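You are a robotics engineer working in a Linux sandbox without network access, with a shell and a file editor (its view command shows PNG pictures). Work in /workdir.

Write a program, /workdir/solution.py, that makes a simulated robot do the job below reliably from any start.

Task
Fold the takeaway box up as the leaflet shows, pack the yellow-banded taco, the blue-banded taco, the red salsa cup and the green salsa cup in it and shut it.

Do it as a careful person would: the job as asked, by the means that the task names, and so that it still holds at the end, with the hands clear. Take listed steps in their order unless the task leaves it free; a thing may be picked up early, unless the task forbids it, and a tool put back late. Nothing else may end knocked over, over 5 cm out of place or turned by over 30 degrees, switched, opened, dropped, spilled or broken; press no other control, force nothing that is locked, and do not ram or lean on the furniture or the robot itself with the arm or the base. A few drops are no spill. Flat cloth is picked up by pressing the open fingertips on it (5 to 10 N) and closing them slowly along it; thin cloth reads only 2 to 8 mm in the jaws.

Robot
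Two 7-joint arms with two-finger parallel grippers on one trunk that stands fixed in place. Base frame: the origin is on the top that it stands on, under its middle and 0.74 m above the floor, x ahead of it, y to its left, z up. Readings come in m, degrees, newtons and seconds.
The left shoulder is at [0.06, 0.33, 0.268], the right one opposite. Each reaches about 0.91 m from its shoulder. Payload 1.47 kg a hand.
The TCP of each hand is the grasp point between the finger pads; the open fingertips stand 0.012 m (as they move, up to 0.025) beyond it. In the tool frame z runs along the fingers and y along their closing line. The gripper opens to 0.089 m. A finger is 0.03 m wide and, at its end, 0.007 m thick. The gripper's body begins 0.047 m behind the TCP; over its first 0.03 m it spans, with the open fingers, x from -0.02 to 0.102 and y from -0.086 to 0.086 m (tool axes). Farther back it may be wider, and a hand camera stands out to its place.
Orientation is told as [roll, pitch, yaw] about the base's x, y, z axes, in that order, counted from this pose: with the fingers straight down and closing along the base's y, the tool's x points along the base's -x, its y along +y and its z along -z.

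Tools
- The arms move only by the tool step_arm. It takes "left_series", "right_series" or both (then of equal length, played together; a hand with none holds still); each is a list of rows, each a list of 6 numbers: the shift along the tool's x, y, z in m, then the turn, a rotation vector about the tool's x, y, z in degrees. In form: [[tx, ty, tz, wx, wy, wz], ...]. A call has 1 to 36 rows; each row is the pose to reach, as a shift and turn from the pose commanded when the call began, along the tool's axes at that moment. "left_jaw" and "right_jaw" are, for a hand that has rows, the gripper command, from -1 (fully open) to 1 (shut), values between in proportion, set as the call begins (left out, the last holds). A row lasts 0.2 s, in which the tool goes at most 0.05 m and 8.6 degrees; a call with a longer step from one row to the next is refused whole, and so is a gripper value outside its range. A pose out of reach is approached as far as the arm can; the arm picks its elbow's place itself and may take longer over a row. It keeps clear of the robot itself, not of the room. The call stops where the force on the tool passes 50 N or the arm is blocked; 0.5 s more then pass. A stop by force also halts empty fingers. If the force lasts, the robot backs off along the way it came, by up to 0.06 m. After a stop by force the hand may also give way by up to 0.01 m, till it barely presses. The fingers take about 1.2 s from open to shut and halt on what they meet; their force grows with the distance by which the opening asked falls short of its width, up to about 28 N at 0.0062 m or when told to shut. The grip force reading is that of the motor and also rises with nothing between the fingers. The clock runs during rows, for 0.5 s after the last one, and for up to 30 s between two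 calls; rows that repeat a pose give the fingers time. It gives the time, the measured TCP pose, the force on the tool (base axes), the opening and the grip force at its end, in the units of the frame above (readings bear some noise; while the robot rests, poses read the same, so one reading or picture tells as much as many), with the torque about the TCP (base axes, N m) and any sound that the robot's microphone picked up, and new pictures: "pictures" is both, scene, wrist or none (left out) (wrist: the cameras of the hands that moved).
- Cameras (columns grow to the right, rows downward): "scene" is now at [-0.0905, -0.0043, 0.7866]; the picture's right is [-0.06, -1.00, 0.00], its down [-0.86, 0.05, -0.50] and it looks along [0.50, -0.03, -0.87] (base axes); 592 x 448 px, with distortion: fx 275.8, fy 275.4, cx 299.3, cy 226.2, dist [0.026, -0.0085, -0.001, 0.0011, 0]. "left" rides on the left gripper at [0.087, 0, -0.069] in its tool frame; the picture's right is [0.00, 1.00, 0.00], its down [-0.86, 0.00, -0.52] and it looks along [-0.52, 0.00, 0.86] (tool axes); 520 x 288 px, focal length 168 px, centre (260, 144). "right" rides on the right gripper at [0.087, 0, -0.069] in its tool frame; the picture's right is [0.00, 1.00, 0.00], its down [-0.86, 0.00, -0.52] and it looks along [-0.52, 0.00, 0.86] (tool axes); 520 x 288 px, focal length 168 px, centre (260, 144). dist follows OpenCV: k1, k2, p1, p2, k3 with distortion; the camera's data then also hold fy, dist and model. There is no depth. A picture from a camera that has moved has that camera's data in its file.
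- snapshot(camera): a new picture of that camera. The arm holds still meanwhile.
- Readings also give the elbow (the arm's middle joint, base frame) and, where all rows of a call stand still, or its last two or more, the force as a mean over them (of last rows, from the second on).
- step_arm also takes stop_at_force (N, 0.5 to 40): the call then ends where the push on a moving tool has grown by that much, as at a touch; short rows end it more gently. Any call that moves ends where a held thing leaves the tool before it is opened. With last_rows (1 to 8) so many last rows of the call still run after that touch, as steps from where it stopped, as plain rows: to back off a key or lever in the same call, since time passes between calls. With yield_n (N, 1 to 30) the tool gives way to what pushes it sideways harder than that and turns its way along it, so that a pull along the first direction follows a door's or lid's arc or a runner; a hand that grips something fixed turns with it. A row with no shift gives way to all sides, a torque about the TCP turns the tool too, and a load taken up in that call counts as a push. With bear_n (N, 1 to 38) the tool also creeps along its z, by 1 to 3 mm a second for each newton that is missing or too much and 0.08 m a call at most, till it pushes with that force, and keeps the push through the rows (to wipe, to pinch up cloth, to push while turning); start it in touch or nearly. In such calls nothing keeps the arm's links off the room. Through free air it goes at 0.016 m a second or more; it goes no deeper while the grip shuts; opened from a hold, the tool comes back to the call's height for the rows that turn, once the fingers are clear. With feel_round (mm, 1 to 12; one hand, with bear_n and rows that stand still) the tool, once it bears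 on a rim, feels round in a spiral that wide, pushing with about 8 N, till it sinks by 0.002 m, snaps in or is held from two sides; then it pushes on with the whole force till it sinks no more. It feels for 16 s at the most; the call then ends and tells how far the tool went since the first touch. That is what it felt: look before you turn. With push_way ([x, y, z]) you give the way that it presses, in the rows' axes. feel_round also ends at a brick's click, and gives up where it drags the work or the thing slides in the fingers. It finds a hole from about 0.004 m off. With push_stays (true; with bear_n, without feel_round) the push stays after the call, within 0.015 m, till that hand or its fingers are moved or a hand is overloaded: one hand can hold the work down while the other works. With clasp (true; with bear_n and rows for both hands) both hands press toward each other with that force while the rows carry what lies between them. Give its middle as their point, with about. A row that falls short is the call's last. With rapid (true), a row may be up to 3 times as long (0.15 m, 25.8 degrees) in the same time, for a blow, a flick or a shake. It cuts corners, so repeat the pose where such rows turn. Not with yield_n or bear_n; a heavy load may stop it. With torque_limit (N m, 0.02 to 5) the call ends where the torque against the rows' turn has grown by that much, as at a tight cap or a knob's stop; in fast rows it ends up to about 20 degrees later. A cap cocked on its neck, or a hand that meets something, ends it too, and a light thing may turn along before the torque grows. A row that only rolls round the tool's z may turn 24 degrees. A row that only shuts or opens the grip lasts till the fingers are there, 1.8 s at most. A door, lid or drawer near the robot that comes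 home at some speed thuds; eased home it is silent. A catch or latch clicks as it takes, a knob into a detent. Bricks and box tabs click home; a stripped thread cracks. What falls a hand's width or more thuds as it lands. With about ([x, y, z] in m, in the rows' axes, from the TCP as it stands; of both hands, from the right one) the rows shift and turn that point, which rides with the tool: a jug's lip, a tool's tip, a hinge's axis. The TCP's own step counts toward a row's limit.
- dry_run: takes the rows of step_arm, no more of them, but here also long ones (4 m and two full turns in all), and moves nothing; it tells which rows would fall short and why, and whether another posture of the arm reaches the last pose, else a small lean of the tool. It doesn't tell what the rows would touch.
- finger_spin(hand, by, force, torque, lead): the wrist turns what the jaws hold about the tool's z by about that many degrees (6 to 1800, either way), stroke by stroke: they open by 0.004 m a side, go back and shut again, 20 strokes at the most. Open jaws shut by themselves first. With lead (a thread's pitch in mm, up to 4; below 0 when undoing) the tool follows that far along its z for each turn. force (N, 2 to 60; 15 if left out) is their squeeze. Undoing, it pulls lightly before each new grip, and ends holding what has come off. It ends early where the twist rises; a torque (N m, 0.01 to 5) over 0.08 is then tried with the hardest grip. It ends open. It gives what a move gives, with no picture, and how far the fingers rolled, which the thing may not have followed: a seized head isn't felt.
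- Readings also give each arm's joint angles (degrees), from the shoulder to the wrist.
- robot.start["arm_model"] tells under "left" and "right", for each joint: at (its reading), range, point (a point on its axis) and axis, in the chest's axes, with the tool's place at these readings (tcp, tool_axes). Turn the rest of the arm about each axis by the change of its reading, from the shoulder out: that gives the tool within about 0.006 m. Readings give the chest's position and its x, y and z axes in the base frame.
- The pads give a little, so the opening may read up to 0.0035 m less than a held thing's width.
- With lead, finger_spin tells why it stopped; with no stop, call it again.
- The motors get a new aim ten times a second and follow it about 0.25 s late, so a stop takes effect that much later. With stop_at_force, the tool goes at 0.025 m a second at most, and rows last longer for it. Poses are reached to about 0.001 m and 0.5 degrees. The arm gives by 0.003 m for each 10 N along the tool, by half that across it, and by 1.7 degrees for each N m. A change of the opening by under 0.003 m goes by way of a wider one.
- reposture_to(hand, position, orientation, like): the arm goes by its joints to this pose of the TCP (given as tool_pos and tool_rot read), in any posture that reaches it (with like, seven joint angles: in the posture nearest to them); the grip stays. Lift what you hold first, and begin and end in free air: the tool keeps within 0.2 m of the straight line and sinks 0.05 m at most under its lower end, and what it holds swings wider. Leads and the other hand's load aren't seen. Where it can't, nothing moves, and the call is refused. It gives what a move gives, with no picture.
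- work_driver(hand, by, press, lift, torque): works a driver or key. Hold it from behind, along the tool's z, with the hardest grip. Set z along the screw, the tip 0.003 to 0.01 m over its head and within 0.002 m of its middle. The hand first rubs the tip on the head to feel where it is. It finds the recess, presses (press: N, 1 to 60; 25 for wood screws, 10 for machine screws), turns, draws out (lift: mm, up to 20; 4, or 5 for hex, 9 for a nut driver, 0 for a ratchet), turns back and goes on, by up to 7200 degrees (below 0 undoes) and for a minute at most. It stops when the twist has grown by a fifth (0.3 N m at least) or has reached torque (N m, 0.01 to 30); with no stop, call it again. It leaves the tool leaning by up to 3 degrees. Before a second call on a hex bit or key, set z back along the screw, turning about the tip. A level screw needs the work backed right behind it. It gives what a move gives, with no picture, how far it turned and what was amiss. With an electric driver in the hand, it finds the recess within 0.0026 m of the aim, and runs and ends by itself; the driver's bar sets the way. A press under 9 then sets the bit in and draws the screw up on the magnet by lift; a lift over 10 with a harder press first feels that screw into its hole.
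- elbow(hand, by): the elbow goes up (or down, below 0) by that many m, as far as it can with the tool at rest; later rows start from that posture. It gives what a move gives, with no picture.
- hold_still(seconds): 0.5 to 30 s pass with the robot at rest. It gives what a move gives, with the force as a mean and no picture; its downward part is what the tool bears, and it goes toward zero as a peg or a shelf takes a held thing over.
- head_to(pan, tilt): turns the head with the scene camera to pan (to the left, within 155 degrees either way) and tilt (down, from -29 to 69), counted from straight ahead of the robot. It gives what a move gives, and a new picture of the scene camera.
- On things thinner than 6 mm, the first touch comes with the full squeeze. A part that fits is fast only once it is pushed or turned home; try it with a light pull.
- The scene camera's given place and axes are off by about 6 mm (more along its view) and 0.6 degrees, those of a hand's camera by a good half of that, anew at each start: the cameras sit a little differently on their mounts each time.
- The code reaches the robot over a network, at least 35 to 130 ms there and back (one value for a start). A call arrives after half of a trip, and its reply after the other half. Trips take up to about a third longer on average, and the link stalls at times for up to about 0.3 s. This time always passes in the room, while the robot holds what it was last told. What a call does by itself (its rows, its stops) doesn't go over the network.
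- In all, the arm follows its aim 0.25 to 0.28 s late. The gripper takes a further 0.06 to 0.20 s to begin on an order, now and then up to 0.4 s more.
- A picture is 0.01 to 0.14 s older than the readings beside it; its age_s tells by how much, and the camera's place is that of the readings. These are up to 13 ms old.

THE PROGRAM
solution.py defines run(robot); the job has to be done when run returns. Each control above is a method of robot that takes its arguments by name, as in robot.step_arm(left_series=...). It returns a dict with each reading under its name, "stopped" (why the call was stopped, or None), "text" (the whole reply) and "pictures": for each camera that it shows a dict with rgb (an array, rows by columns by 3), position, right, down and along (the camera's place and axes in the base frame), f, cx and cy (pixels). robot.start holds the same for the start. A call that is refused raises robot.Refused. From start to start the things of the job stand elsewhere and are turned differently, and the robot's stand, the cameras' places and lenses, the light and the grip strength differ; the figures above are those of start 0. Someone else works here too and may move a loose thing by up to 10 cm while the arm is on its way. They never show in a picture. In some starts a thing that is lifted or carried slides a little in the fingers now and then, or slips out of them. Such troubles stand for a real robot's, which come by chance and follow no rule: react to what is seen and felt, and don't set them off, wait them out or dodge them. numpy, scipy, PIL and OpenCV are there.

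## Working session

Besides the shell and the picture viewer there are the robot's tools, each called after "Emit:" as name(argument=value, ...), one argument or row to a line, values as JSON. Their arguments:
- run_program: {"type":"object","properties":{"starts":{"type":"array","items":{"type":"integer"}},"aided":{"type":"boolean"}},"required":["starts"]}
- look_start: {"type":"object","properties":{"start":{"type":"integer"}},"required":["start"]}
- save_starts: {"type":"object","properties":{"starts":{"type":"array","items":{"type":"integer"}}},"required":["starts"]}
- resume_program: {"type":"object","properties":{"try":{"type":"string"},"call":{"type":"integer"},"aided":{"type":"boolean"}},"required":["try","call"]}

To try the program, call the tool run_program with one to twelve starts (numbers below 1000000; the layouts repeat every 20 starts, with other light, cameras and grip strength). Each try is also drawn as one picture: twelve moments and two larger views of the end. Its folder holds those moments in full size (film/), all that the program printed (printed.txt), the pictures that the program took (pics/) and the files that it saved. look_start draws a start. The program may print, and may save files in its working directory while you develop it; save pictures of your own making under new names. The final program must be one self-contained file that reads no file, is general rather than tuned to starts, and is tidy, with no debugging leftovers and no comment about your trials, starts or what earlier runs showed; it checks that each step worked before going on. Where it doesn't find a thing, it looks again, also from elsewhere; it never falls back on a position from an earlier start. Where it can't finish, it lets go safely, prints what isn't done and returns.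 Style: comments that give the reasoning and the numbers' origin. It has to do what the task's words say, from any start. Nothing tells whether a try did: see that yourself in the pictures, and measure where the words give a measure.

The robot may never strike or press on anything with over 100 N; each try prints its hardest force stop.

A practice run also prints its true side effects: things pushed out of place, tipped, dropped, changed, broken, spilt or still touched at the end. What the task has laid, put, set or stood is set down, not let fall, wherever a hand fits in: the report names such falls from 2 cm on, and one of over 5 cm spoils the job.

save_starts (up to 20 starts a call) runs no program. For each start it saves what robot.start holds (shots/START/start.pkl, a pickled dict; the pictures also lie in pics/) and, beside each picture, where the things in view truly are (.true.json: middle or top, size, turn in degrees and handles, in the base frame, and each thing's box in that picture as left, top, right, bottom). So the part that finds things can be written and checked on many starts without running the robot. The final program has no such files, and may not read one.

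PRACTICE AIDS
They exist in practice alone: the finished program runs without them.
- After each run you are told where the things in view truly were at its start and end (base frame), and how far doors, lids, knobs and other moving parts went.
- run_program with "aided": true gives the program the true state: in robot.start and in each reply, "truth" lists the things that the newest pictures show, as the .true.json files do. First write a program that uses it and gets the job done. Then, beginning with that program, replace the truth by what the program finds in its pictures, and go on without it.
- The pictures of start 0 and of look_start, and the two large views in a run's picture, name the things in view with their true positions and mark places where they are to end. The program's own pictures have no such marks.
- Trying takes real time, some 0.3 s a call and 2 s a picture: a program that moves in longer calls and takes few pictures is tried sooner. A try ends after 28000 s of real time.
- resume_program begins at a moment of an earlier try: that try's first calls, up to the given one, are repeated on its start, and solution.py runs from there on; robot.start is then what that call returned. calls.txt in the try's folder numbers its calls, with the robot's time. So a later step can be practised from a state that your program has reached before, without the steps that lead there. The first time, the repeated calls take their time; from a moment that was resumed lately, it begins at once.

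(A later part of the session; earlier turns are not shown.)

Emit:
run_program(
  starts=[1,3,4,5,6,9,10,11,12,14,15,16],
  aided=true,
)

```text
start 1: the program ran to its end; ended at 1140 s after 548 calls; force stops 0; side effects: none; picture: runs/082_start1/film.png
truly, at the start (base frame, m): takeaway box middle [0.256, 0.061, 0.002], turned 109.0 degrees; yellow-banded taco middle [0.146, -0.191, 0.014], turned 112.0 degrees; takeaway box inside top [0.252, 0.06, 0.003], turned 109.0 degrees; blue-banded taco middle [0.301, -0.331, 0.014], turned 68.0 degrees; green salsa cup middle [0.336, 0.418, 0.015], turned 117.0 degrees; takeaway box right front ear middle [0.301, 0.208, 0.002], turned to -0.0 degrees (shut 90.0, open 0.0); takeaway box left front ear middle [0.383, -0.025, 0.002], turned to -0.0 degrees (shut 90.0, open 0.0); takeaway box front wall middle [0.343, 0.092, 0.002], turned to 0.0 degrees (shut 90.0, open 0.0); takeaway box right wall top middle [0.203, 0.212, 0.002], turned to 0.0 degrees (shut 90.0, open 0.0); takeaway box right outer wall middle [0.213, 0.181, 0.002], turned to 0.0 degrees (shut 90.0, open 0.0); takeaway box left wall top middle [0.309, -0.09, 0.002], turned to 0.0 degrees (shut 90.0, open 0.0); takeaway box left outer wall middle [0.298, -0.059, 0.002], turned to 0.0 degrees (shut 90.0, open 0.0); takeaway box right inner wall middle [0.192, 0.242, 0.002], turned to 0.0 degrees (shut 90.0, open 0.0); takeaway box left inner wall middle [0.32, -0.12, 0.002], turned to 0.0 degrees (shut 90.0, open 0.0); takeaway box left back ear middle [0.21, -0.086, 0.002], turned to 0.0 degrees (shut 90.0, open 0.0); takeaway box right back ear middle [0.128, 0.147, 0.002], turned to 0.0 degrees (shut 90.0, open 0.0)
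truly, at the end (base frame, m): takeaway box left wall top middle [0.329, -0.087, 0.06], turned to 87.5 degrees (shut 90.0, open 0.0); takeaway box right wall top middle [0.322, 0.103, 0.06], turned to 86.5 degrees (shut 90.0, open 0.0); takeaway box left outer wall middle [0.329, -0.09, 0.031], turned to 89.5 degrees (shut 90.0, open 0.0); takeaway box left lid wing middle [0.329, -0.076, 0.036], turned to 96.2 degrees (shut 90.0, open 0.0); takeaway box left inner wall middle [0.329, -0.083, 0.031], turned to 91.8 degrees (shut 90.0, open 0.0); takeaway box right lid wing middle [0.323, 0.093, 0.036], turned to 94.4 degrees (shut 90.0, open 0.0); takeaway box right outer wall middle [0.322, 0.107, 0.031], turned to 89.5 degrees (shut 90.0, open 0.0); takeaway box right inner wall middle [0.323, 0.099, 0.031], turned to 92.8 degrees (shut 90.0, open 0.0); takeaway box lid middle [0.325, 0.008, 0.057], turned to 90.8 degrees (shut 90.0, open 0.0); takeaway box front wall middle [0.39, 0.01, 0.03], turned to 89.1 degrees (shut 90.0, open 0.0); takeaway box back wall middle [0.262, 0.006, 0.031], turned to 91.3 degrees (shut 90.0, open 0.0)
truly, parts that move: takeaway box right front ear turns from 90 (shut) to 0 (open) degrees: -0 at the start, -55.9 to 149.7 on the way, 89.6 at the end; takeaway box left front ear turns from 90 (shut) to 0 (open) degrees: -0 at the start, -55.9 to 151.1 on the way, 89.6 at the end; takeaway box front wall turns from 90 (shut) to 0 (open) degrees: 0 at the start, 0 to 153.9 on the way, 89.1 at the end; takeaway box right wall top turns from 90 (shut) to 0 (open) degrees: 0 at the start, 0 to 97.5 on the way, 86.5 at the end; takeaway box right outer wall turns from 90 (shut) to 0 (open) degrees: 0 at the start, -0.1 to 90.4 on the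 way, 89.5 at the end; takeaway box left wall top turns from 90 (shut) to 0 (open) degrees: 0 at the start, 0 to 98.2 on the way, 87.5 at the end; takeaway box left outer wall turns from 90 (shut) to 0 (open) degrees: 0 at the start, 0 to 90.5 on the way, 89.5 at the end; takeaway box right inner wall turns from 90 (shut) to 0 (open) degrees: 0 at the start, 0 to 109.5 on the way, 92.8 at the end
The box is folded, packed and shut.

start 3: the program ran to its end; ended at 1117 s after 521 calls; force stops 0; side effects: none; picture: runs/082_start3/film.png
truly, at the start (base frame, m): takeaway box middle [0.226, 0.087, 0.002], turned 87.0 degrees; yellow-banded taco middle [0.222, -0.231, 0.014], turned -47.0 degrees; takeaway box inside top [0.222, 0.087, 0.003], turned 87.0 degrees; blue-banded taco middle [0.277, -0.345, 0.014], turned 19.0 degrees; red salsa cup middle [0.364, 0.384, 0.015], turned -133.0 degrees; takeaway box left front ear middle [0.313, -0.04, 0.002], turned to -0.0 degrees (shut 90.0, open 0.0); takeaway box right front ear middle [0.324, 0.206, 0.002], turned to -0.0 degrees (shut 90.0, open 0.0); takeaway box left wall top middle [0.219, -0.073, 0.002], turned to 0.0 degrees (shut 90.0, open 0.0); takeaway box left outer wall middle [0.221, -0.04, 0.002], turned to 0.0 degrees (shut 90.0, open 0.0); takeaway box front wall middle [0.319, 0.083, 0.002], turned to 0.0 degrees (shut 90.0, open 0.0); takeaway box left inner wall middle [0.218, -0.104, 0.002], turned to 0.0 degrees (shut 90.0, open 0.0); takeaway box right inner wall middle [0.235, 0.279, 0.002], turned to 0.0 degrees (shut 90.0, open 0.0); takeaway box right wall top middle [0.234, 0.247, 0.002], turned to 0.0 degrees (shut 90.0, open 0.0); takeaway box right outer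 wall middle [0.232, 0.215, 0.002], turned to 0.0 degrees (shut 90.0, open 0.0); takeaway box left back ear middle [0.129, -0.032, 0.002], turned to 0.0 degrees (shut 90.0, open 0.0); takeaway box back wall middle [0.133, 0.091, 0.002], turned to -0.0 degrees (shut 90.0, open 0.0)
truly, at the end (base frame, m): takeaway box right wall top middle [0.341, 0.096, 0.06], turned to 88.9 degrees (shut 90.0, open 0.0); takeaway box left wall top middle [0.33, -0.095, 0.06], turned to 82.5 degrees (shut 90.0, open 0.0); takeaway box right outer wall middle [0.341, 0.099, 0.031], turned to 89.5 degrees (shut 90.0, open 0.0); takeaway box right lid wing middle [0.341, 0.086, 0.036], turned to 94.7 degrees (shut 90.0, open 0.0); takeaway box right inner wall middle [0.341, 0.092, 0.031], turned to 90.4 degrees (shut 90.0, open 0.0); takeaway box left lid wing middle [0.331, -0.085, 0.036], turned to 94.9 degrees (shut 90.0, open 0.0); takeaway box left outer wall middle [0.33, -0.098, 0.031], turned to 89.6 degrees (shut 90.0, open 0.0); takeaway box left inner wall middle [0.33, -0.091, 0.032], turned to 96.7 degrees (shut 90.0, open 0.0); takeaway box lid middle [0.335, 0.0, 0.057], turned to 90.8 degrees (shut 90.0, open 0.0); takeaway box front wall middle [0.4, -0.003, 0.03], turned to 89.0 degrees (shut 90.0, open 0.0); takeaway box back wall middle [0.272, 0.004, 0.031], turned to 91.3 degrees (shut 90.0, open 0.0)
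truly, parts that move: takeaway box left front ear turns from 90 (shut) to 0 (open) degrees: -0 at the start, -57.7 to 149.5 on the way, 89.6 at the end; takeaway box right front ear turns from 90 (shut) to 0 (open) degrees: -0 at the start, -57.7 to 149.5 on the way, 89.6 at the end; takeaway box left wall top turns from 90 (shut) to 0 (open) degrees: 0 at the start, 0 to 98 on the way, 82.5 at the end; takeaway box left outer wall turns from 90 (shut) to 0 (open) degrees: 0 at the start, 0 to 90.2 on the way, 89.6 at the end; takeaway box front wall turns from 90 (shut) to 0 (open) degrees: 0 at the start, 0 to 154.5 on the way, 89 at the end; takeaway box left inner wall turns from 90 (shut) to 0 (open) degrees: 0 at the start, 0 to 107.9 on the way, 96.7 at the end; takeaway box right inner wall turns from 90 (shut) to 0 (open) degrees: 0 at the start, 0 to 109.7 on the way, 90.4 at the end; takeaway box right wall top turns from 90 (shut) to 0 (open) degrees: 0 at the start, 0 to 98.1 on the way, 88.9 at the end
The box is folded, packed and shut.

start 4: the program ran to its end; ended at 1125 s after 545 calls; force stops 0; side effects: none; picture: runs/082_start4/film.png
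truly, at the start (base frame, m): takeaway box middle [0.273, 0.063, 0.002], turned 92.0 degrees; yellow-banded taco middle [0.268, -0.254, 0.014], turned -49.0 degrees; takeaway box inside top [0.269, 0.063, 0.003], turned 92.0 degrees; blue-banded taco middle [0.151, -0.193, 0.014], turned -50.0 degrees; red salsa cup middle [0.314, 0.408, 0.015], turned -126.0 degrees; takeaway box left front ear middle [0.369, -0.057, 0.002], turned to -0.0 degrees (shut 90.0, open 0.0); takeaway box front wall middle [0.365, 0.066, 0.002], turned to 0.0 degrees (shut 90.0, open 0.0); takeaway box left outer wall middle [0.277, -0.065, 0.002], turned to 0.0 degrees (shut 90.0, open 0.0); takeaway box left wall top middle [0.278, -0.097, 0.002], turned to 0.0 degrees (shut 90.0, open 0.0); takeaway box left inner wall middle [0.279, -0.129, 0.002], turned to 0.0 degrees (shut 90.0, open 0.0); takeaway box right front ear middle [0.36, 0.189, 0.002], turned to -0.0 degrees (shut 90.0, open 0.0); takeaway box left back ear middle [0.185, -0.064, 0.002], turned to 0.0 degrees (shut 90.0, open 0.0); takeaway box back wall middle [0.18, 0.06, 0.002], turned to -0.0 degrees (shut 90.0, open 0.0); takeaway box right outer wall middle [0.268, 0.19, 0.002], turned to 0.0 degrees (shut 90.0, open 0.0); takeaway box right inner wall middle [0.266, 0.254, 0.002], turned to 0.0 degrees (shut 90.0, open 0.0); takeaway box right wall top middle [0.267, 0.223, 0.002], turned to 0.0 degrees (shut 90.0, open 0.0)
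truly, at the end (base frame, m): takeaway box right wall top middle [0.324, 0.095, 0.06], turned to 80.7 degrees (shut 90.0, open 0.0); takeaway box left wall top middle [0.326, -0.096, 0.06], turned to 84.2 degrees (shut 90.0, open 0.0); takeaway box left lid wing middle [0.327, -0.085, 0.036], turned to 95.0 degrees (shut 90.0, open 0.0); takeaway box right outer wall middle [0.324, 0.098, 0.031], turned to 89.6 degrees (shut 90.0, open 0.0); takeaway box left outer wall middle [0.326, -0.099, 0.031], turned to 89.5 degrees (shut 90.0, open 0.0); takeaway box right inner wall middle [0.324, 0.091, 0.032], turned to 98.5 degrees (shut 90.0, open 0.0); takeaway box left inner wall middle [0.326, -0.092, 0.032], turned to 95.1 degrees (shut 90.0, open 0.0); takeaway box lid middle [0.325, 0.0, 0.057], turned to 90.8 degrees (shut 90.0, open 0.0); takeaway box front wall middle [0.39, 0.0, 0.03], turned to 88.1 degrees (shut 90.0, open 0.0); takeaway box back wall middle [0.262, -0.001, 0.031], turned to 91.3 degrees (shut 90.0, open 0.0)
truly, parts that move: takeaway box left front ear turns from 90 (shut) to 0 (open) degrees: -0 at the start, -35.8 to 149.5 on the way, 89.5 at the end; takeaway box front wall turns from 90 (shut) to 0 (open) degrees: 0 at the start, 0 to 148.7 on the way, 88.1 at the end; takeaway box left outer wall turns from 90 (shut) to 0 (open) degrees: 0 at the start, 0 to 90.4 on the way, 89.5 at the end; takeaway box left wall top turns from 90 (shut) to 0 (open) degrees: 0 at the start, 0 to 98 on the way, 84.2 at the end; takeaway box left inner wall turns from 90 (shut) to 0 (open) degrees: 0 at the start, 0 to 107.9 on the way, 95.1 at the end; takeaway box right front ear turns from 90 (shut) to 0 (open) degrees: -0 at the start, -35.8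 to 151.2 on the way, 89.6 at the end; takeaway box left back ear turns from 90 (shut) to 0 (open) degrees: 0 at the start, -27.1 to 143 on the way, 89.5 at the end; takeaway box back wall turns from 90 (shut) to 0 (open) degrees: -0 at the start, -0.9 to 147.2 on the way, 91.3 at the end
The box is folded, packed and shut.

start 5: the program ran to its end; ended at 984 s after 487 calls; force stops 0; side effects: none; picture: runs/082_start5/film.png
truly, at the start (base frame, m): takeaway box middle [0.25, 0.051, 0.002], turned 86.0 degrees; yellow-banded taco middle [0.077, -0.144, 0.014], turned 110.0 degrees; takeaway box inside top [0.246, 0.051, 0.003], turned 86.0 degrees; blue-banded taco middle [0.208, -0.247, 0.014], turned -72.0 degrees; red salsa cup middle [0.276, 0.365, 0.015], turned 160.0 degrees; green salsa cup middle [0.314, 0.476, 0.015], turned 38.0 degrees; takeaway box left front ear middle [0.333, -0.079, 0.002], turned to -0.0 degrees (shut 90.0, open 0.0); takeaway box front wall middle [0.343, 0.044, 0.002], turned to 0.0 degrees (shut 90.0, open 0.0); takeaway box left outer wall middle [0.241, -0.076, 0.002], turned to 0.0 degrees (shut 90.0, open 0.0); takeaway box right inner wall middle [0.264, 0.242, 0.002], turned to 0.0 degrees (shut 90.0, open 0.0); takeaway box right front ear middle [0.351, 0.167, 0.002], turned to -0.0 degrees (shut 90.0, open 0.0); takeaway box left wall top middle [0.238, -0.108, 0.002], turned to 0.0 degrees (shut 90.0, open 0.0); takeaway box right wall top middle [0.262, 0.21, 0.002], turned to 0.0 degrees (shut 90.0, open 0.0); takeaway box left inner wall middle [0.236, -0.14, 0.002], turned to 0.0 degrees (shut 90.0, open 0.0); takeaway box right outer wall middle [0.26, 0.178, 0.002], turned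 to 0.0 degrees (shut 90.0, open 0.0); takeaway box left back ear middle [0.15, -0.065, 0.002], turned to 0.0 degrees (shut 90.0, open 0.0)
truly, at the end (base frame, m): takeaway box middle [0.34, 0.003, 0.002], turned 89.0 degrees; yellow-banded taco middle [0.338, -0.055, 0.017], turned -1.0 degrees; takeaway box inside top [0.336, 0.003, 0.003], turned 89.0 degrees; blue-banded taco middle [0.337, -0.016, 0.017], turned 179.0 degrees; red salsa cup middle [0.315, 0.046, 0.018], turned 157.0 degrees; green salsa cup middle [0.311, 0.189, 0.02], turned -89.0 degrees; takeaway box right lid wing middle [0.27, 0.112, 0.123], turned to 0.0 degrees (shut 90.0, open 0.0); takeaway box right wall top middle [0.342, 0.098, 0.06], turned to 88.3 degrees (shut 90.0, open 0.0); takeaway box right outer wall middle [0.342, 0.101, 0.031], turned to 89.5 degrees (shut 90.0, open 0.0); takeaway box right inner wall middle [0.342, 0.094, 0.031], turned to 90.9 degrees (shut 90.0, open 0.0); takeaway box tuck flap middle [0.263, 0.004, 0.209], turned to -0.0 degrees (shut 90.0, open 0.0); takeaway box lid middle [0.268, 0.004, 0.122], turned to 0.3 degrees (shut 90.0, open 0.0); takeaway box front wall middle [0.404, 0.002, 0.03], turned to 91.0 degrees (shut 90.0, open 0.0); takeaway box left lid wing middle [0.267, -0.105, 0.123], turned to 0.7 degrees (shut 90.0, open 0.0); takeaway box back wall middle [0.274, 0.004, 0.031], turned to 86.1 degrees (shut 90.0, open 0.0); takeaway box left wall top middle [0.339, -0.092, 0.06], turned to 84.6 degrees (shut 90.0, open 0.0)
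truly, parts that move: takeaway box left front ear turns from 90 (shut) to 0 (open) degrees: -0 at the start, -51.6 to 151 on the way, 89.6 at the end; takeaway box front wall turns from 90 (shut) to 0 (open) degrees: 0 at the start, 0 to 152.7 on the way, 91 at the end; takeaway box left outer wall turns from 90 (shut) to 0 (open) degrees: 0 at the start, 0 to 90.4 on the way, 89.5 at the end; takeaway box right inner wall turns from 90 (shut) to 0 (open) degrees: 0 at the start, 0 to 110 on the way, 90.9 at the end; takeaway box right front ear turns from 90 (shut) to 0 (open) degrees: -0 at the start, -51.6 to 147.7 on the way, 89.6 at the end; takeaway box left wall top turns from 90 (shut) to 0 (open) degrees: 0 at the start, 0 to 98 on the way, 84.6 at the end; takeaway box right wall top turns from 90 (shut) to 0 (open) degrees: 0 at the start, 0 to 98 on the way, 88.3 at the end; takeaway box left inner wall turns from 90 (shut) to 0 (open) degrees: 0 at the start, 0 to 110 on the way, 94.6 at the end
While trying to pack the blue-banded taco: the right hand was stopped: stopped in row 14 (right hand): the held thing left the tool; the commanded pose is now the measured one.
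While trying to pack the green salsa cup: the left hand was stopped: stopped in row 13 (left hand): the held thing left the tool; the commanded pose is now the measured one.
Stopped, as the green salsa cup cannot be found. Not done: pack the green salsa cup; fold the left wing in; fold the right wing in; crease the flap and the lid; shut the lid; bring the box back from the table's edge.

start 6: the program ran to its end; ended at 196 s after 89 calls; force stops 4, the hardest at 59 N; side effects: none; picture: runs/082_start6/film.png
truly, at the start (base frame, m): takeaway box middle [0.182, -0.067, 0.002], turned 120.0 degrees; yellow-banded taco middle [0.23, -0.381, 0.014], turned -167.0 degrees; takeaway box inside top [0.178, -0.069, 0.003], turned 120.0 degrees; blue-banded taco middle [0.112, -0.494, 0.014], turned -22.0 degrees; red salsa cup middle [0.284, 0.193, 0.015], turned 54.0 degrees; green salsa cup middle [0.2, 0.218, 0.015], turned 139.0 degrees; takeaway box left front ear middle [0.323, -0.128, 0.002], turned to -0.0 degrees (shut 90.0, open 0.0); takeaway box front wall middle [0.262, -0.02, 0.002], turned to 0.0 degrees (shut 90.0, open 0.0); takeaway box left outer wall middle [0.246, -0.177, 0.002], turned to 0.0 degrees (shut 90.0, open 0.0); takeaway box left wall top middle [0.262, -0.205, 0.002], turned to 0.0 degrees (shut 90.0, open 0.0); takeaway box left inner wall middle [0.278, -0.233, 0.002], turned to 0.0 degrees (shut 90.0, open 0.0); takeaway box right front ear middle [0.199, 0.086, 0.002], turned to -0.0 degrees (shut 90.0, open 0.0)
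truly, at the end (base frame, m): takeaway box middle [0.183, -0.065, 0.002], turned 120.0 degrees; yellow-banded taco middle [0.23, -0.381, 0.014], turned -167.0 degrees; takeaway box inside top [0.18, -0.067, 0.003], turned 120.0 degrees; blue-banded taco middle [0.112, -0.494, 0.014], turned -22.0 degrees; red salsa cup middle [0.284, 0.193, 0.015], turned 54.0 degrees; green salsa cup middle [0.2, 0.218, 0.015], turned 139.0 degrees; takeaway box left inner wall middle [0.279, -0.23, 0.002], turned to -0.0 degrees (shut 90.0, open 0.0); takeaway box left wall top middle [0.263, -0.203, 0.002], turned to -0.0 degrees (shut 90.0, open 0.0); takeaway box left front ear middle [0.324, -0.125, 0.002], turned to -0.0 degrees (shut 90.0, open 0.0); takeaway box left outer wall middle [0.247, -0.175, 0.002], turned to 0.0 degrees (shut 90.0, open 0.0); takeaway box front wall middle [0.263, -0.018, 0.002], turned to 0.1 degrees (shut 90.0, open 0.0); takeaway box right front ear middle [0.201, 0.088, 0.002], turned to 0.0 degrees (shut 90.0, open 0.0); takeaway box left back ear middle [0.166, -0.217, 0.002], turned to 0.0 degrees (shut 90.0, open 0.0); takeaway box right outer wall middle [0.119, 0.046, 0.002], turned to 0.0 degrees (shut 90.0, open 0.0); takeaway box right wall top middle [0.103, 0.074, 0.002], turned to -0.0 degrees (shut 90.0, open 0.0); takeaway box right inner wall middle [0.087, 0.101, 0.002], turned to -0.0 degrees (shut 90.0, open 0.0)
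truly, parts that move: takeaway box left front ear turns from 90 (shut) to 0 (open) degrees: -0 at the start, -0 to -0 on the way, -0 at the end; takeaway box front wall turns from 90 (shut) to 0 (open) degrees: 0 at the start, 0 to 0.1 on the way, 0.1 at the end; takeaway box left outer wall turns from 90 (shut) to 0 (open) degrees: 0 at the start, 0 to 0 on the way, 0 at the end; takeaway box left wall top turns from 90 (shut) to 0 (open) degrees: 0 at the start, 0 to 0 on the way, -0 at the end; takeaway box left inner wall turns from 90 (shut) to 0 (open) degrees: 0 at the start, 0 to 0 on the way, -0 at the end; takeaway box right front ear turns from 90 (shut) to 0 (open) degrees: -0 at the start, -0 to -0 on the way, 0 at the end; takeaway box right inner wall turns from 90 (shut) to 0 (open) degrees: 0 at the start, 0 to 0 on the way, -0 at the end; takeaway box right wall top turns from 90 (shut) to 0 (open) degrees: 0 at the start, 0 to 0 on the way, -0 at the end
While trying to raise the front wall: the right hand was stopped: stopped in row 6 (right hand): the force on the tool passed its limit at 54 N (the readings are from after the stop); the commanded pose is now the measured one.
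While trying to raise the front wall: the right hand was stopped: stopped in row 6 (right hand): the force on the tool passed its limit at 59 N (the readings are from after the stop); the commanded pose is now the measured one.
While trying to raise the front wall: the right hand was stopped: stopped in row 6 (right hand): the force on the tool passed its limit at 54 N (the readings are from after the stop); the commanded pose is now the measured one.
While trying to raise the front wall: the right hand was stopped: stopped in row 5 (right hand): the force on the tool passed its limit at 59 N (the readings are from after the stop); the commanded pose is now the measured one.
Stopped, as four tries to raise the front wall have failed. Not done: raise the front wall; crease the back wall; crease the right rim; crease the left rim; raise the back wall; fold the left ears in; fold the right ears in; lock one side wall; lock the other side wall; pack the yellow-banded taco; pack the blue-banded taco; make room for the cups; pack the red salsa cup; pack the green salsa cup; fold the left wing in; fold the right wing in; crease the flap and the lid; shut the lid; bring the box back from the table's edge.

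start 9: the program ran to its end; ended at 1109 s after 538 calls; force stops 0; side effects: none; picture: runs/082_start9/film.png
truly, at the start (base frame, m): takeaway box middle [0.252, 0.03, 0.002], turned 53.0 degrees; yellow-banded taco middle [0.269, -0.341, 0.014], turned 116.0 degrees; takeaway box inside top [0.248, 0.032, 0.003], turned 53.0 degrees; blue-banded taco middle [0.076, -0.187, 0.014], turned 151.0 degrees; red salsa cup middle [0.239, 0.415, 0.015], turned 137.0 degrees; green salsa cup middle [0.327, 0.348, 0.015], turned 154.0 degrees; takeaway box front wall middle [0.326, -0.026, 0.002], turned to 0.0 degrees (shut 90.0, open 0.0); takeaway box right front ear middle [0.399, 0.074, 0.002], turned to -0.0 degrees (shut 90.0, open 0.0); takeaway box right inner wall middle [0.367, 0.183, 0.002], turned to 0.0 degrees (shut 90.0, open 0.0); takeaway box left front ear middle [0.251, -0.124, 0.002], turned to -0.0 degrees (shut 90.0, open 0.0); takeaway box right wall top middle [0.348, 0.158, 0.002], turned to 0.0 degrees (shut 90.0, open 0.0); takeaway box right outer wall middle [0.328, 0.132, 0.002], turned to 0.0 degrees (shut 90.0, open 0.0); takeaway box right back ear middle [0.252, 0.184, 0.002], turned to 0.0 degrees (shut 90.0, open 0.0); takeaway box right lid wing middle [0.168, 0.228, 0.002], turned to 0.0 degrees (shut 90.0, open 0.0); takeaway box left outer wall middle [0.175, -0.072, 0.002], turned to 0.0 degrees (shut 90.0, open 0.0); takeaway box left wall top middle [0.156, -0.098, 0.002], turned to 0.0 degrees (shut 90.0, open 0.0)
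truly, at the end (base frame, m): takeaway box right wall top middle [0.324, 0.09, 0.06], turned to 80.6 degrees (shut 90.0, open 0.0); takeaway box left wall top middle [0.323, -0.1, 0.059], turned to 91.0 degrees (shut 90.0, open 0.0); takeaway box left lid wing middle [0.324, -0.09, 0.036], turned to 95.6 degrees (shut 90.0, open 0.0); takeaway box left outer wall middle [0.323, -0.104, 0.031], turned to 89.5 degrees (shut 90.0, open 0.0); takeaway box right outer wall middle [0.324, 0.093, 0.031], turned to 89.6 degrees (shut 90.0, open 0.0); takeaway box right inner wall middle [0.324, 0.086, 0.032], turned to 98.6 degrees (shut 90.0, open 0.0); takeaway box left inner wall middle [0.323, -0.097, 0.031], turned to 88.3 degrees (shut 90.0, open 0.0); takeaway box lid middle [0.323, -0.005, 0.057], turned to 90.8 degrees (shut 90.0, open 0.0); takeaway box front wall middle [0.388, -0.005, 0.03], turned to 89.0 degrees (shut 90.0, open 0.0); takeaway box back wall middle [0.26, -0.005, 0.031], turned to 91.3 degrees (shut 90.0, open 0.0)
truly, parts that move: takeaway box front wall turns from 90 (shut) to 0 (open) degrees: 0 at the start, 0 to 155.4 on the way, 89 at the end; takeaway box right front ear turns from 90 (shut) to 0 (open) degrees: -0 at the start, -60.8 to 151.1 on the way, 89.6 at the end; takeaway box right inner wall turns from 90 (shut) to 0 (open) degrees: 0 at the start, 0 to 100.2 on the way, 98.6 at the end; takeaway box left front ear turns from 90 (shut) to 0 (open) degrees: -0 at the start, -60.8 to 151.6 on the way, 89.6 at the end; takeaway box right wall top turns from 90 (shut) to 0 (open) degrees: 0 at the start, 0 to 98.1 on the way, 80.6 at the end; takeaway box right outer wall turns from 90 (shut) to 0 (open) degrees: 0 at the start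, -0.1 to 90.3 on the way, 89.6 at the end; takeaway box right back ear turns from 90 (shut) to 0 (open) degrees: 0 at the start, -27.8 to 143.1 on the way, 89.5 at the end; takeaway box right lid wing turns from 90 (shut) to 0 (open) degrees: 0 at the start, 0 to 159.5 on the way, 94.4 at the end
The box is folded, packed and shut.

start 10: the program ran to its end; ended at 1175 s after 563 calls; force stops 0; side effects: none; picture: runs/082_start10/film.png
truly, at the start (base frame, m): takeaway box middle [0.244, 0.046, 0.002], turned 65.0 degrees; yellow-banded taco middle [0.276, -0.335, 0.014], turned -30.0 degrees; takeaway box inside top [0.241, 0.047, 0.003], turned 65.0 degrees; blue-banded taco middle [0.053, -0.225, 0.014], turned 156.0 degrees; red salsa cup middle [0.191, 0.285, 0.015], turned 161.0 degrees; green salsa cup middle [0.244, 0.399, 0.015], turned -3.0 degrees; takeaway box right inner wall middle [0.326, 0.219, 0.002], turned to 0.0 degrees (shut 90.0, open 0.0); takeaway box right front ear middle [0.38, 0.118, 0.002], turned to -0.0 degrees (shut 90.0, open 0.0); takeaway box right wall top middle [0.312, 0.19, 0.002], turned to 0.0 degrees (shut 90.0, open 0.0); takeaway box right outer wall middle [0.299, 0.161, 0.002], turned to 0.0 degrees (shut 90.0, open 0.0); takeaway box front wall middle [0.328, 0.006, 0.002], turned to 0.0 degrees (shut 90.0, open 0.0); takeaway box left front ear middle [0.274, -0.105, 0.002], turned to -0.0 degrees (shut 90.0, open 0.0); takeaway box right back ear middle [0.214, 0.196, 0.002], turned to 0.0 degrees (shut 90.0, open 0.0); takeaway box left outer wall middle [0.19, -0.07, 0.002], turned to 0.0 degrees (shut 90.0, open 0.0); takeaway box left wall top middle [0.176, -0.099, 0.002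], turned to 0.0 degrees (shut 90.0, open 0.0); takeaway box left inner wall middle [0.162, -0.128, 0.002], turned to 0.0 degrees (shut 90.0, open 0.0)
truly, at the end (base frame, m): takeaway box left wall top middle [0.326, -0.096, 0.06], turned to 81.4 degrees (shut 90.0, open 0.0); takeaway box right wall top middle [0.325, 0.095, 0.06], turned to 87.6 degrees (shut 90.0, open 0.0); takeaway box left outer wall middle [0.326, -0.099, 0.031], turned to 89.6 degrees (shut 90.0, open 0.0); takeaway box left inner wall middle [0.326, -0.092, 0.032], turned to 97.8 degrees (shut 90.0, open 0.0); takeaway box right lid wing middle [0.326, 0.085, 0.036], turned to 94.6 degrees (shut 90.0, open 0.0); takeaway box right outer wall middle [0.325, 0.098, 0.031], turned to 89.5 degrees (shut 90.0, open 0.0); takeaway box right inner wall middle [0.325, 0.091, 0.031], turned to 91.6 degrees (shut 90.0, open 0.0); takeaway box lid middle [0.325, 0.0, 0.057], turned to 90.8 degrees (shut 90.0, open 0.0); takeaway box front wall middle [0.39, 0.0, 0.03], turned to 89.0 degrees (shut 90.0, open 0.0); takeaway box back wall middle [0.262, -0.001, 0.031], turned to 91.3 degrees (shut 90.0, open 0.0)
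truly, parts that move: takeaway box right inner wall turns from 90 (shut) to 0 (open) degrees: 0 at the start, 0 to 110.6 on the way, 91.6 at the end; takeaway box right front ear turns from 90 (shut) to 0 (open) degrees: -0 at the start, -60.3 to 151.3 on the way, 89.6 at the end; takeaway box right wall top turns from 90 (shut) to 0 (open) degrees: 0 at the start, 0 to 97.9 on the way, 87.6 at the end; takeaway box right outer wall turns from 90 (shut) to 0 (open) degrees: 0 at the start, -0.1 to 90.5 on the way, 89.5 at the end; takeaway box front wall turns from 90 (shut) to 0 (open) degrees: 0 at the start, 0 to 155.3 on the way, 89 at the end; takeaway box left front ear turns from 90 (shut) to 0 (open) degrees: -0 at the start, -60.3 to 151.8 on the way, 89.6 at the end; takeaway box right back ear turns from 90 (shut) to 0 (open) degrees: 0 at the start, -29.6 to 142.9 on the way, 89.5 at the end; takeaway box left outer wall turns from 90 (shut) to 0 (open) degrees: 0 at the start, 0 to 90 on the way, 89.6 at the end
While trying to fold the left wing in: the box has been moved.
The box is folded, packed and shut.

start 11: the program ran to its end; ended at 1165 s after 571 calls; force stops 0; side effects: none; picture: runs/082_start11/film.png
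truly, at the start (base frame, m): takeaway box middle [0.169, -0.104, 0.002], turned 73.0 degrees; yellow-banded taco middle [0.245, -0.364, 0.014], turned 169.0 degrees; takeaway box inside top [0.165, -0.103, 0.003], turned 73.0 degrees; blue-banded taco middle [0.057, -0.479, 0.014], turned -73.0 degrees; red salsa cup middle [0.13, 0.202, 0.015], turned -150.0 degrees; green salsa cup middle [0.203, 0.212, 0.015], turned 7.0 degrees; takeaway box right front ear middle [0.293, -0.014, 0.002], turned to -0.0 degrees (shut 90.0, open 0.0); takeaway box front wall middle [0.257, -0.132, 0.002], turned to 0.0 degrees (shut 90.0, open 0.0); takeaway box right wall top middle [0.216, 0.048, 0.002], turned to 0.0 degrees (shut 90.0, open 0.0); takeaway box right inner wall middle [0.226, 0.079, 0.002], turned to 0.0 degrees (shut 90.0, open 0.0); takeaway box right outer wall middle [0.207, 0.018, 0.002], turned to 0.0 degrees (shut 90.0, open 0.0); takeaway box left front ear middle [0.22, -0.249, 0.002], turned to -0.0 degrees (shut 90.0, open 0.0)
truly, at the end (base frame, m): takeaway box left wall top middle [0.279, -0.098, 0.06], turned to 90.6 degrees (shut 90.0, open 0.0); takeaway box right wall top middle [0.272, 0.093, 0.06], turned to 87.8 degrees (shut 90.0, open 0.0); takeaway box left lid wing middle [0.279, -0.088, 0.036], turned to 94.8 degrees (shut 90.0, open 0.0); takeaway box left outer wall middle [0.279, -0.101, 0.031], turned to 89.5 degrees (shut 90.0, open 0.0); takeaway box left inner wall middle [0.279, -0.094, 0.031], turned to 88.6 degrees (shut 90.0, open 0.0); takeaway box right lid wing middle [0.273, 0.083, 0.036], turned to 94.4 degrees (shut 90.0, open 0.0); takeaway box right outer wall middle [0.272, 0.096, 0.031], turned to 89.5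 degrees (shut 90.0, open 0.0); takeaway box right inner wall middle [0.273, 0.089, 0.031], turned to 91.5 degrees (shut 90.0, open 0.0); takeaway box lid middle [0.275, -0.003, 0.057], turned to 90.8 degrees (shut 90.0, open 0.0); takeaway box front wall middle [0.34, 0.0, 0.03], turned to 89.1 degrees (shut 90.0, open 0.0); takeaway box back wall middle [0.212, -0.005, 0.031], turned to 91.3 degrees (shut 90.0, open 0.0)
truly, parts that move: takeaway box right front ear turns from 90 (shut) to 0 (open) degrees: -0 at the start, -62.1 to 150.5 on the way, 89.6 at the end; takeaway box front wall turns from 90 (shut) to 0 (open) degrees: 0 at the start, 0 to 155.8 on the way, 89.1 at the end; takeaway box right wall top turns from 90 (shut) to 0 (open) degrees: 0 at the start, 0 to 98.4 on the way, 87.8 at the end; takeaway box right inner wall turns from 90 (shut) to 0 (open) degrees: 0 at the start, 0 to 109.2 on the way, 91.5 at the end; takeaway box right outer wall turns from 90 (shut) to 0 (open) degrees: 0 at the start, -0.2 to 90.4 on the way, 89.5 at the end; takeaway box left front ear turns from 90 (shut) to 0 (open) degrees: -0 at the start, -62.1 to 150.7 on the way, 89.6 at the end; takeaway box left outer wall turns from 90 (shut) to 0 (open) degrees: 0 at the start, 0 to 90.4 on the way, 89.5 at the end; takeaway box left wall top turns from 90 (shut) to 0 (open) degrees: 0 at the start, 0 to 98.6 on the way, 90.6 at the end
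While trying to fold the left ears in: the left hand cannot reach its place.
The box is folded, packed and shut.

start 12: the program ran to its end; ended at 1123 s after 540 calls; force stops 0; side effects: none; picture: runs/082_start12/film.png
truly, at the start (base frame, m): takeaway box middle [0.235, 0.066, 0.002], turned 106.0 degrees; yellow-banded taco middle [0.319, -0.336, 0.014], turned -53.0 degrees; takeaway box inside top [0.231, 0.065, 0.003], turned 106.0 degrees; blue-banded taco middle [0.158, -0.267, 0.014], turned 101.0 degrees; red salsa cup middle [0.341, 0.288, 0.015], turned -14.0 degrees; green salsa cup middle [0.27, 0.352, 0.015], turned 97.0 degrees; takeaway box left front ear middle [0.356, -0.028, 0.002], turned to -0.0 degrees (shut 90.0, open 0.0); takeaway box left inner wall middle [0.286, -0.118, 0.002], turned to 0.0 degrees (shut 90.0, open 0.0); takeaway box left wall top middle [0.278, -0.088, 0.002], turned to 0.0 degrees (shut 90.0, open 0.0); takeaway box left outer wall middle [0.269, -0.056, 0.002], turned to 0.0 degrees (shut 90.0, open 0.0); takeaway box right front ear middle [0.29, 0.21, 0.002], turned to -0.0 degrees (shut 90.0, open 0.0); takeaway box front wall middle [0.324, 0.091, 0.002], turned to 0.0 degrees (shut 90.0, open 0.0); takeaway box left back ear middle [0.18, -0.077, 0.002], turned to 0.0 degrees (shut 90.0, open 0.0); takeaway box right outer wall middle [0.2, 0.189, 0.002], turned to 0.0 degrees (shut 90.0, open 0.0); takeaway box right wall top middle [0.192, 0.22, 0.002], turned to 0.0 degrees (shut 90.0, open 0.0); takeaway box right inner wall middle [0.183, 0.251, 0.002], turned to 0.0 degrees (shut 90.0, open 0.0)
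truly, at the end (base frame, m): takeaway box right wall top middle [0.341, 0.088, 0.06], turned to 87.2 degrees (shut 90.0, open 0.0); takeaway box left wall top middle [0.334, -0.102, 0.06], turned to 85.3 degrees (shut 90.0, open 0.0); takeaway box right outer wall middle [0.342, 0.092, 0.031], turned to 89.5 degrees (shut 90.0, open 0.0); takeaway box right lid wing middle [0.342, 0.079, 0.036], turned to 93.7 degrees (shut 90.0, open 0.0); takeaway box left lid wing middle [0.335, -0.092, 0.036], turned to 95.0 degrees (shut 90.0, open 0.0); takeaway box left outer wall middle [0.334, -0.105, 0.031], turned to 89.5 degrees (shut 90.0, open 0.0); takeaway box right inner wall middle [0.341, 0.084, 0.031], turned to 92.0 degrees (shut 90.0, open 0.0); takeaway box left inner wall middle [0.334, -0.098, 0.032], turned to 94.0 degrees (shut 90.0, open 0.0); takeaway box lid middle [0.337, -0.007, 0.057], turned to 90.8 degrees (shut 90.0, open 0.0); takeaway box front wall middle [0.402, -0.009, 0.03], turned to 89.0 degrees (shut 90.0, open 0.0); takeaway box back wall middle [0.274, -0.004, 0.031], turned to 91.3 degrees (shut 90.0, open 0.0)
truly, parts that move: takeaway box left front ear turns from 90 (shut) to 0 (open) degrees: -0 at the start, -53.8 to 150.9 on the way, 89.6 at the end; takeaway box left inner wall turns from 90 (shut) to 0 (open) degrees: 0 at the start, 0 to 109.2 on the way, 94 at the end; takeaway box left wall top turns from 90 (shut) to 0 (open) degrees: 0 at the start, 0 to 98.1 on the way, 85.3 at the end; takeaway box left outer wall turns from 90 (shut) to 0 (open) degrees: 0 at the start, 0 to 90.4 on the way, 89.5 at the end; takeaway box right front ear turns from 90 (shut) to 0 (open) degrees: -0 at the start, -53.8 to 144.2 on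 the way, 89.6 at the end; takeaway box front wall turns from 90 (shut) to 0 (open) degrees: 0 at the start, 0 to 153.3 on the way, 89 at the end; takeaway box left back ear turns from 90 (shut) to 0 (open) degrees: 0 at the start, -24.2 to 144.6 on the way, 89.5 at the end; takeaway box right outer wall turns from 90 (shut) to 0 (open) degrees: 0 at the start, -0.1 to 90.5 on the way, 89.5 at the end
The box is folded, packed and shut.

start 14: the program ran to its end; ended at 878 s after 430 calls; force stops 0; side effects: order green on the floor; picture: runs/082_start14/film.png
truly, at the start (base frame, m): takeaway box middle [0.243, 0.103, 0.002], turned 77.0 degrees; yellow-banded taco middle [0.276, -0.258, 0.014], turned -8.0 degrees; takeaway box inside top [0.239, 0.104, 0.003], turned 77.0 degrees; blue-banded taco middle [0.108, -0.184, 0.014], turned -12.0 degrees; red salsa cup middle [0.276, 0.387, 0.015], turned 95.0 degrees; green salsa cup middle [0.381, 0.282, 0.015], turned -160.0 degrees; takeaway box right front ear middle [0.36, 0.202, 0.002], turned to -0.0 degrees (shut 90.0, open 0.0); takeaway box right inner wall middle [0.287, 0.29, 0.002], turned to 0.0 degrees (shut 90.0, open 0.0); takeaway box right wall top middle [0.279, 0.259, 0.002], turned to 0.0 degrees (shut 90.0, open 0.0); takeaway box right outer wall middle [0.272, 0.227, 0.002], turned to 0.0 degrees (shut 90.0, open 0.0); takeaway box left front ear middle [0.304, -0.038, 0.002], turned to -0.0 degrees (shut 90.0, open 0.0); takeaway box front wall middle [0.333, 0.082, 0.002], turned to 0.0 degrees (shut 90.0, open 0.0); takeaway box left outer wall middle [0.214, -0.021, 0.002], turned to 0.0 degrees (shut 90.0, open 0.0); takeaway box right back ear middle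 [0.182, 0.244, 0.002], turned to 0.0 degrees (shut 90.0, open 0.0); takeaway box left wall top middle [0.206, -0.053, 0.002], turned to 0.0 degrees (shut 90.0, open 0.0); takeaway box left inner wall middle [0.199, -0.083, 0.002], turned to 0.0 degrees (shut 90.0, open 0.0)
truly, at the end (base frame, m): takeaway box middle [0.342, 0.001, 0.002], turned 89.0 degrees; yellow-banded taco middle [0.341, -0.058, 0.017], turned -1.0 degrees; takeaway box inside top [0.338, 0.001, 0.003], turned 89.0 degrees; blue-banded taco middle [0.34, -0.019, 0.017], turned -1.0 degrees; red salsa cup middle [0.314, 0.043, 0.018], turned 94.0 degrees; green salsa cup middle [1.034, 0.256, -0.72], turned -149.0 degrees; takeaway box right lid wing middle [0.272, 0.11, 0.123], turned to 0.0 degrees (shut 90.0, open 0.0); takeaway box right wall top middle [0.343, 0.096, 0.06], turned to 89.6 degrees (shut 90.0, open 0.0); takeaway box right outer wall middle [0.343, 0.1, 0.031], turned to 89.5 degrees (shut 90.0, open 0.0); takeaway box right inner wall middle [0.343, 0.092, 0.031], turned to 89.6 degrees (shut 90.0, open 0.0); takeaway box tuck flap middle [0.265, 0.002, 0.209], turned to 0.0 degrees (shut 90.0, open 0.0); takeaway box lid middle [0.27, 0.002, 0.122], turned to 0.8 degrees (shut 90.0, open 0.0); takeaway box front wall middle [0.405, 0.0, 0.03], turned to 90.9 degrees (shut 90.0, open 0.0); takeaway box left lid wing middle [0.269, -0.106, 0.123], turned to 0.6 degrees (shut 90.0, open 0.0); takeaway box back wall middle [0.276, 0.002, 0.031], turned to 86.0 degrees (shut 90.0, open 0.0); takeaway box left wall top middle [0.34, -0.094, 0.06], turned to 90.2 degrees (shut 90.0, open 0.0)
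truly, parts that move: takeaway box right front ear turns from 90 (shut) to 0 (open) degrees: -0 at the start, -53.1 to 150.6 on the way, 89.6 at the end; takeaway box right inner wall turns from 90 (shut) to 0 (open) degrees: 0 at the start, 0 to 110.1 on the way, 89.6 at the end; takeaway box right wall top turns from 90 (shut) to 0 (open) degrees: 0 at the start, 0 to 98.1 on the way, 89.6 at the end; takeaway box right outer wall turns from 90 (shut) to 0 (open) degrees: 0 at the start, -0.1 to 90.4 on the way, 89.5 at the end; takeaway box left front ear turns from 90 (shut) to 0 (open) degrees: -0 at the start, -53.1 to 149.6 on the way, 89.6 at the end; takeaway box front wall turns from 90 (shut) to 0 (open) degrees: 0 at the start, 0 to 153.1 on the way, 90.9 at the end; takeaway box left outer wall turns from 90 (shut) to 0 (open) degrees: 0 at the start, 0 to 90.4 on the way, 89.5 at the end; takeaway box right back ear turns from 90 (shut) to 0 (open) degrees: 0 at the start, -27.8 to 145.9 on the way, 89.5 at the end
While trying to pack the green salsa cup: the green salsa cup is gone.
Stopped, as the green salsa cup cannot be found. Not done: pack the green salsa cup; fold the left wing in; fold the right wing in; crease the flap and the lid; shut the lid; bring the box back from the table's edge.

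start 15: the program ran to its end; ended at 1126 s after 550 calls; force stops 0; side effects: none; picture: runs/082_start15/film.png
truly, at the start (base frame, m): takeaway box middle [0.2, -0.049, 0.002], turned 82.0 degrees; yellow-banded taco middle [0.205, -0.375, 0.014], turned -159.0 degrees; takeaway box inside top [0.196, -0.049, 0.003], turned 82.0 degrees; blue-banded taco middle [0.168, -0.497, 0.014], turned 57.0 degrees; red salsa cup middle [0.025, 0.221, 0.015], turned -139.0 degrees; green salsa cup middle [0.247, 0.258, 0.015], turned 175.0 degrees; takeaway box right front ear middle [0.308, 0.061, 0.002], turned to -0.0 degrees (shut 90.0, open 0.0); takeaway box front wall middle [0.292, -0.062, 0.002], turned to 0.0 degrees (shut 90.0, open 0.0); takeaway box left front ear middle [0.275, -0.184, 0.002], turned to -0.0 degrees (shut 90.0, open 0.0); takeaway box right outer wall middle [0.217, 0.077, 0.002], turned to 0.0 degrees (shut 90.0, open 0.0); takeaway box right wall top middle [0.222, 0.109, 0.002], turned to 0.0 degrees (shut 90.0, open 0.0); takeaway box right inner wall middle [0.226, 0.141, 0.002], turned to 0.0 degrees (shut 90.0, open 0.0)
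truly, at the end (base frame, m): takeaway box left wall top middle [0.28, -0.096, 0.06], turned to 85.2 degrees (shut 90.0, open 0.0); takeaway box right wall top middle [0.275, 0.095, 0.06], turned to 85.4 degrees (shut 90.0, open 0.0); takeaway box left outer wall middle [0.281, -0.099, 0.031], turned to 89.5 degrees (shut 90.0, open 0.0); takeaway box left inner wall middle [0.28, -0.092, 0.032], turned to 94.1 degrees (shut 90.0, open 0.0); takeaway box right outer wall middle [0.275, 0.098, 0.031], turned to 89.5 degrees (shut 90.0, open 0.0); takeaway box right inner wall middle [0.275, 0.091, 0.032], turned to 93.9 degrees (shut 90.0, open 0.0); takeaway box lid middle [0.278, -0.001, 0.057], turned to 90.8 degrees (shut 90.0, open 0.0); takeaway box front wall middle [0.343, 0.001, 0.03], turned to 88.5 degrees (shut 90.0, open 0.0); takeaway box back wall middle [0.215, -0.002, 0.031], turned to 91.3 degrees (shut 90.0, open 0.0)
truly, parts that move: takeaway box right front ear turns from 90 (shut) to 0 (open) degrees: -0 at the start, -35.5 to 151.9 on the way, 89.5 at the end; takeaway box front wall turns from 90 (shut) to 0 (open) degrees: 0 at the start, 0 to 148.6 on the way, 88.5 at the end; takeaway box left front ear turns from 90 (shut) to 0 (open) degrees: -0 at the start, -35.5 to 150.2 on the way, 89.5 at the end; takeaway box right outer wall turns from 90 (shut) to 0 (open) degrees: 0 at the start, -0.1 to 90.4 on the way, 89.5 at the end; takeaway box right wall top turns from 90 (shut) to 0 (open) degrees: 0 at the start, 0 to 98.4 on the way, 85.4 at the end; takeaway box right inner wall turns from 90 (shut) to 0 (open) degrees: 0 at the start, -1.1 to 106.6 on the way, 93.9 at the end; takeaway box right back ear turns from 90 (shut) to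 0 (open) degrees: 0 at the start, -27.8 to 143.7 on the way, 89.5 at the end; takeaway box left inner wall turns from 90 (shut) to 0 (open) degrees: 0 at the start, 0 to 109 on the way, 94.1 at the end
The box is folded, packed and shut.

start 16: the program ran to its end; ended at 1143 s after 564 calls; force stops 0; side effects: none; picture: runs/082_start16/film.png
truly, at the start (base frame, m): takeaway box middle [0.25, 0.114, 0.002], turned 85.0 degrees; yellow-banded taco middle [0.079, -0.167, 0.014], turned -168.0 degrees; takeaway box inside top [0.246, 0.115, 0.003], turned 85.0 degrees; blue-banded taco middle [0.235, -0.32, 0.014], turned -82.0 degrees; red salsa cup middle [0.338, 0.374, 0.015], turned -73.0 degrees; takeaway box left front ear middle [0.33, -0.017, 0.002], turned to -0.0 degrees (shut 90.0, open 0.0); takeaway box front wall middle [0.342, 0.106, 0.002], turned to 0.0 degrees (shut 90.0, open 0.0); takeaway box left outer wall middle [0.239, -0.013, 0.002], turned to 0.0 degrees (shut 90.0, open 0.0); takeaway box left wall top middle [0.236, -0.045, 0.002], turned to 0.0 degrees (shut 90.0, open 0.0); takeaway box left inner wall middle [0.233, -0.077, 0.002], turned to 0.0 degrees (shut 90.0, open 0.0); takeaway box right front ear middle [0.352, 0.229, 0.002], turned to -0.0 degrees (shut 90.0, open 0.0); takeaway box right inner wall middle [0.267, 0.305, 0.002], turned to 0.0 degrees (shut 90.0, open 0.0); takeaway box right wall top middle [0.264, 0.274, 0.002], turned to 0.0 degrees (shut 90.0, open 0.0); takeaway box left back ear middle [0.148, -0.001, 0.002], turned to 0.0 degrees (shut 90.0, open 0.0); takeaway box right outer wall middle [0.261, 0.241, 0.002], turned to 0.0 degrees (shut 90.0, open 0.0); takeaway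 box back wall middle [0.157, 0.122, 0.002], turned to -0.0 degrees (shut 90.0, open 0.0)
truly, at the end (base frame, m): takeaway box left wall top middle [0.327, -0.092, 0.06], turned to 85.2 degrees (shut 90.0, open 0.0); takeaway box right wall top middle [0.324, 0.098, 0.06], turned to 89.8 degrees (shut 90.0, open 0.0); takeaway box left outer wall middle [0.327, -0.095, 0.031], turned to 89.5 degrees (shut 90.0, open 0.0); takeaway box right lid wing middle [0.325, 0.089, 0.036], turned to 92.9 degrees (shut 90.0, open 0.0); takeaway box right outer wall middle [0.324, 0.102, 0.031], turned to 89.5 degrees (shut 90.0, open 0.0); takeaway box left inner wall middle [0.327, -0.088, 0.032], turned to 94.1 degrees (shut 90.0, open 0.0); takeaway box right inner wall middle [0.324, 0.094, 0.031], turned to 89.5 degrees (shut 90.0, open 0.0); takeaway box lid middle [0.325, 0.003, 0.057], turned to 90.8 degrees (shut 90.0, open 0.0); takeaway box front wall middle [0.39, 0.004, 0.03], turned to 89.0 degrees (shut 90.0, open 0.0); takeaway box back wall middle [0.262, 0.002, 0.031], turned to 91.3 degrees (shut 90.0, open 0.0)
truly, parts that move: takeaway box left front ear turns from 90 (shut) to 0 (open) degrees: -0 at the start, -42.6 to 151.3 on the way, 89.6 at the end; takeaway box front wall turns from 90 (shut) to 0 (open) degrees: 0 at the start, 0 to 150.3 on the way, 89 at the end; takeaway box left outer wall turns from 90 (shut) to 0 (open) degrees: 0 at the start, 0 to 90.4 on the way, 89.5 at the end; takeaway box left wall top turns from 90 (shut) to 0 (open) degrees: 0 at the start, 0 to 98.1 on the way, 85.2 at the end; takeaway box left inner wall turns from 90 (shut) to 0 (open) degrees: 0 at the start, 0 to 108.7 on the way, 94.1 at the end; takeaway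 box right front ear turns from 90 (shut) to 0 (open) degrees: -0 at the start, -42.6 to 150.4 on the way, 89.6 at the end; takeaway box right inner wall turns from 90 (shut) to 0 (open) degrees: 0 at the start, -1.1 to 109.1 on the way, 89.5 at the end; takeaway box right wall top turns from 90 (shut) to 0 (open) degrees: 0 at the start, 0 to 98.4 on the way, 89.8 at the end
While trying to pack the blue-banded taco: the right hand was stopped: stopped in row 16 (right hand): the held thing left the tool; the commanded pose is now the measured one.
The box is folded, packed and shut.
```

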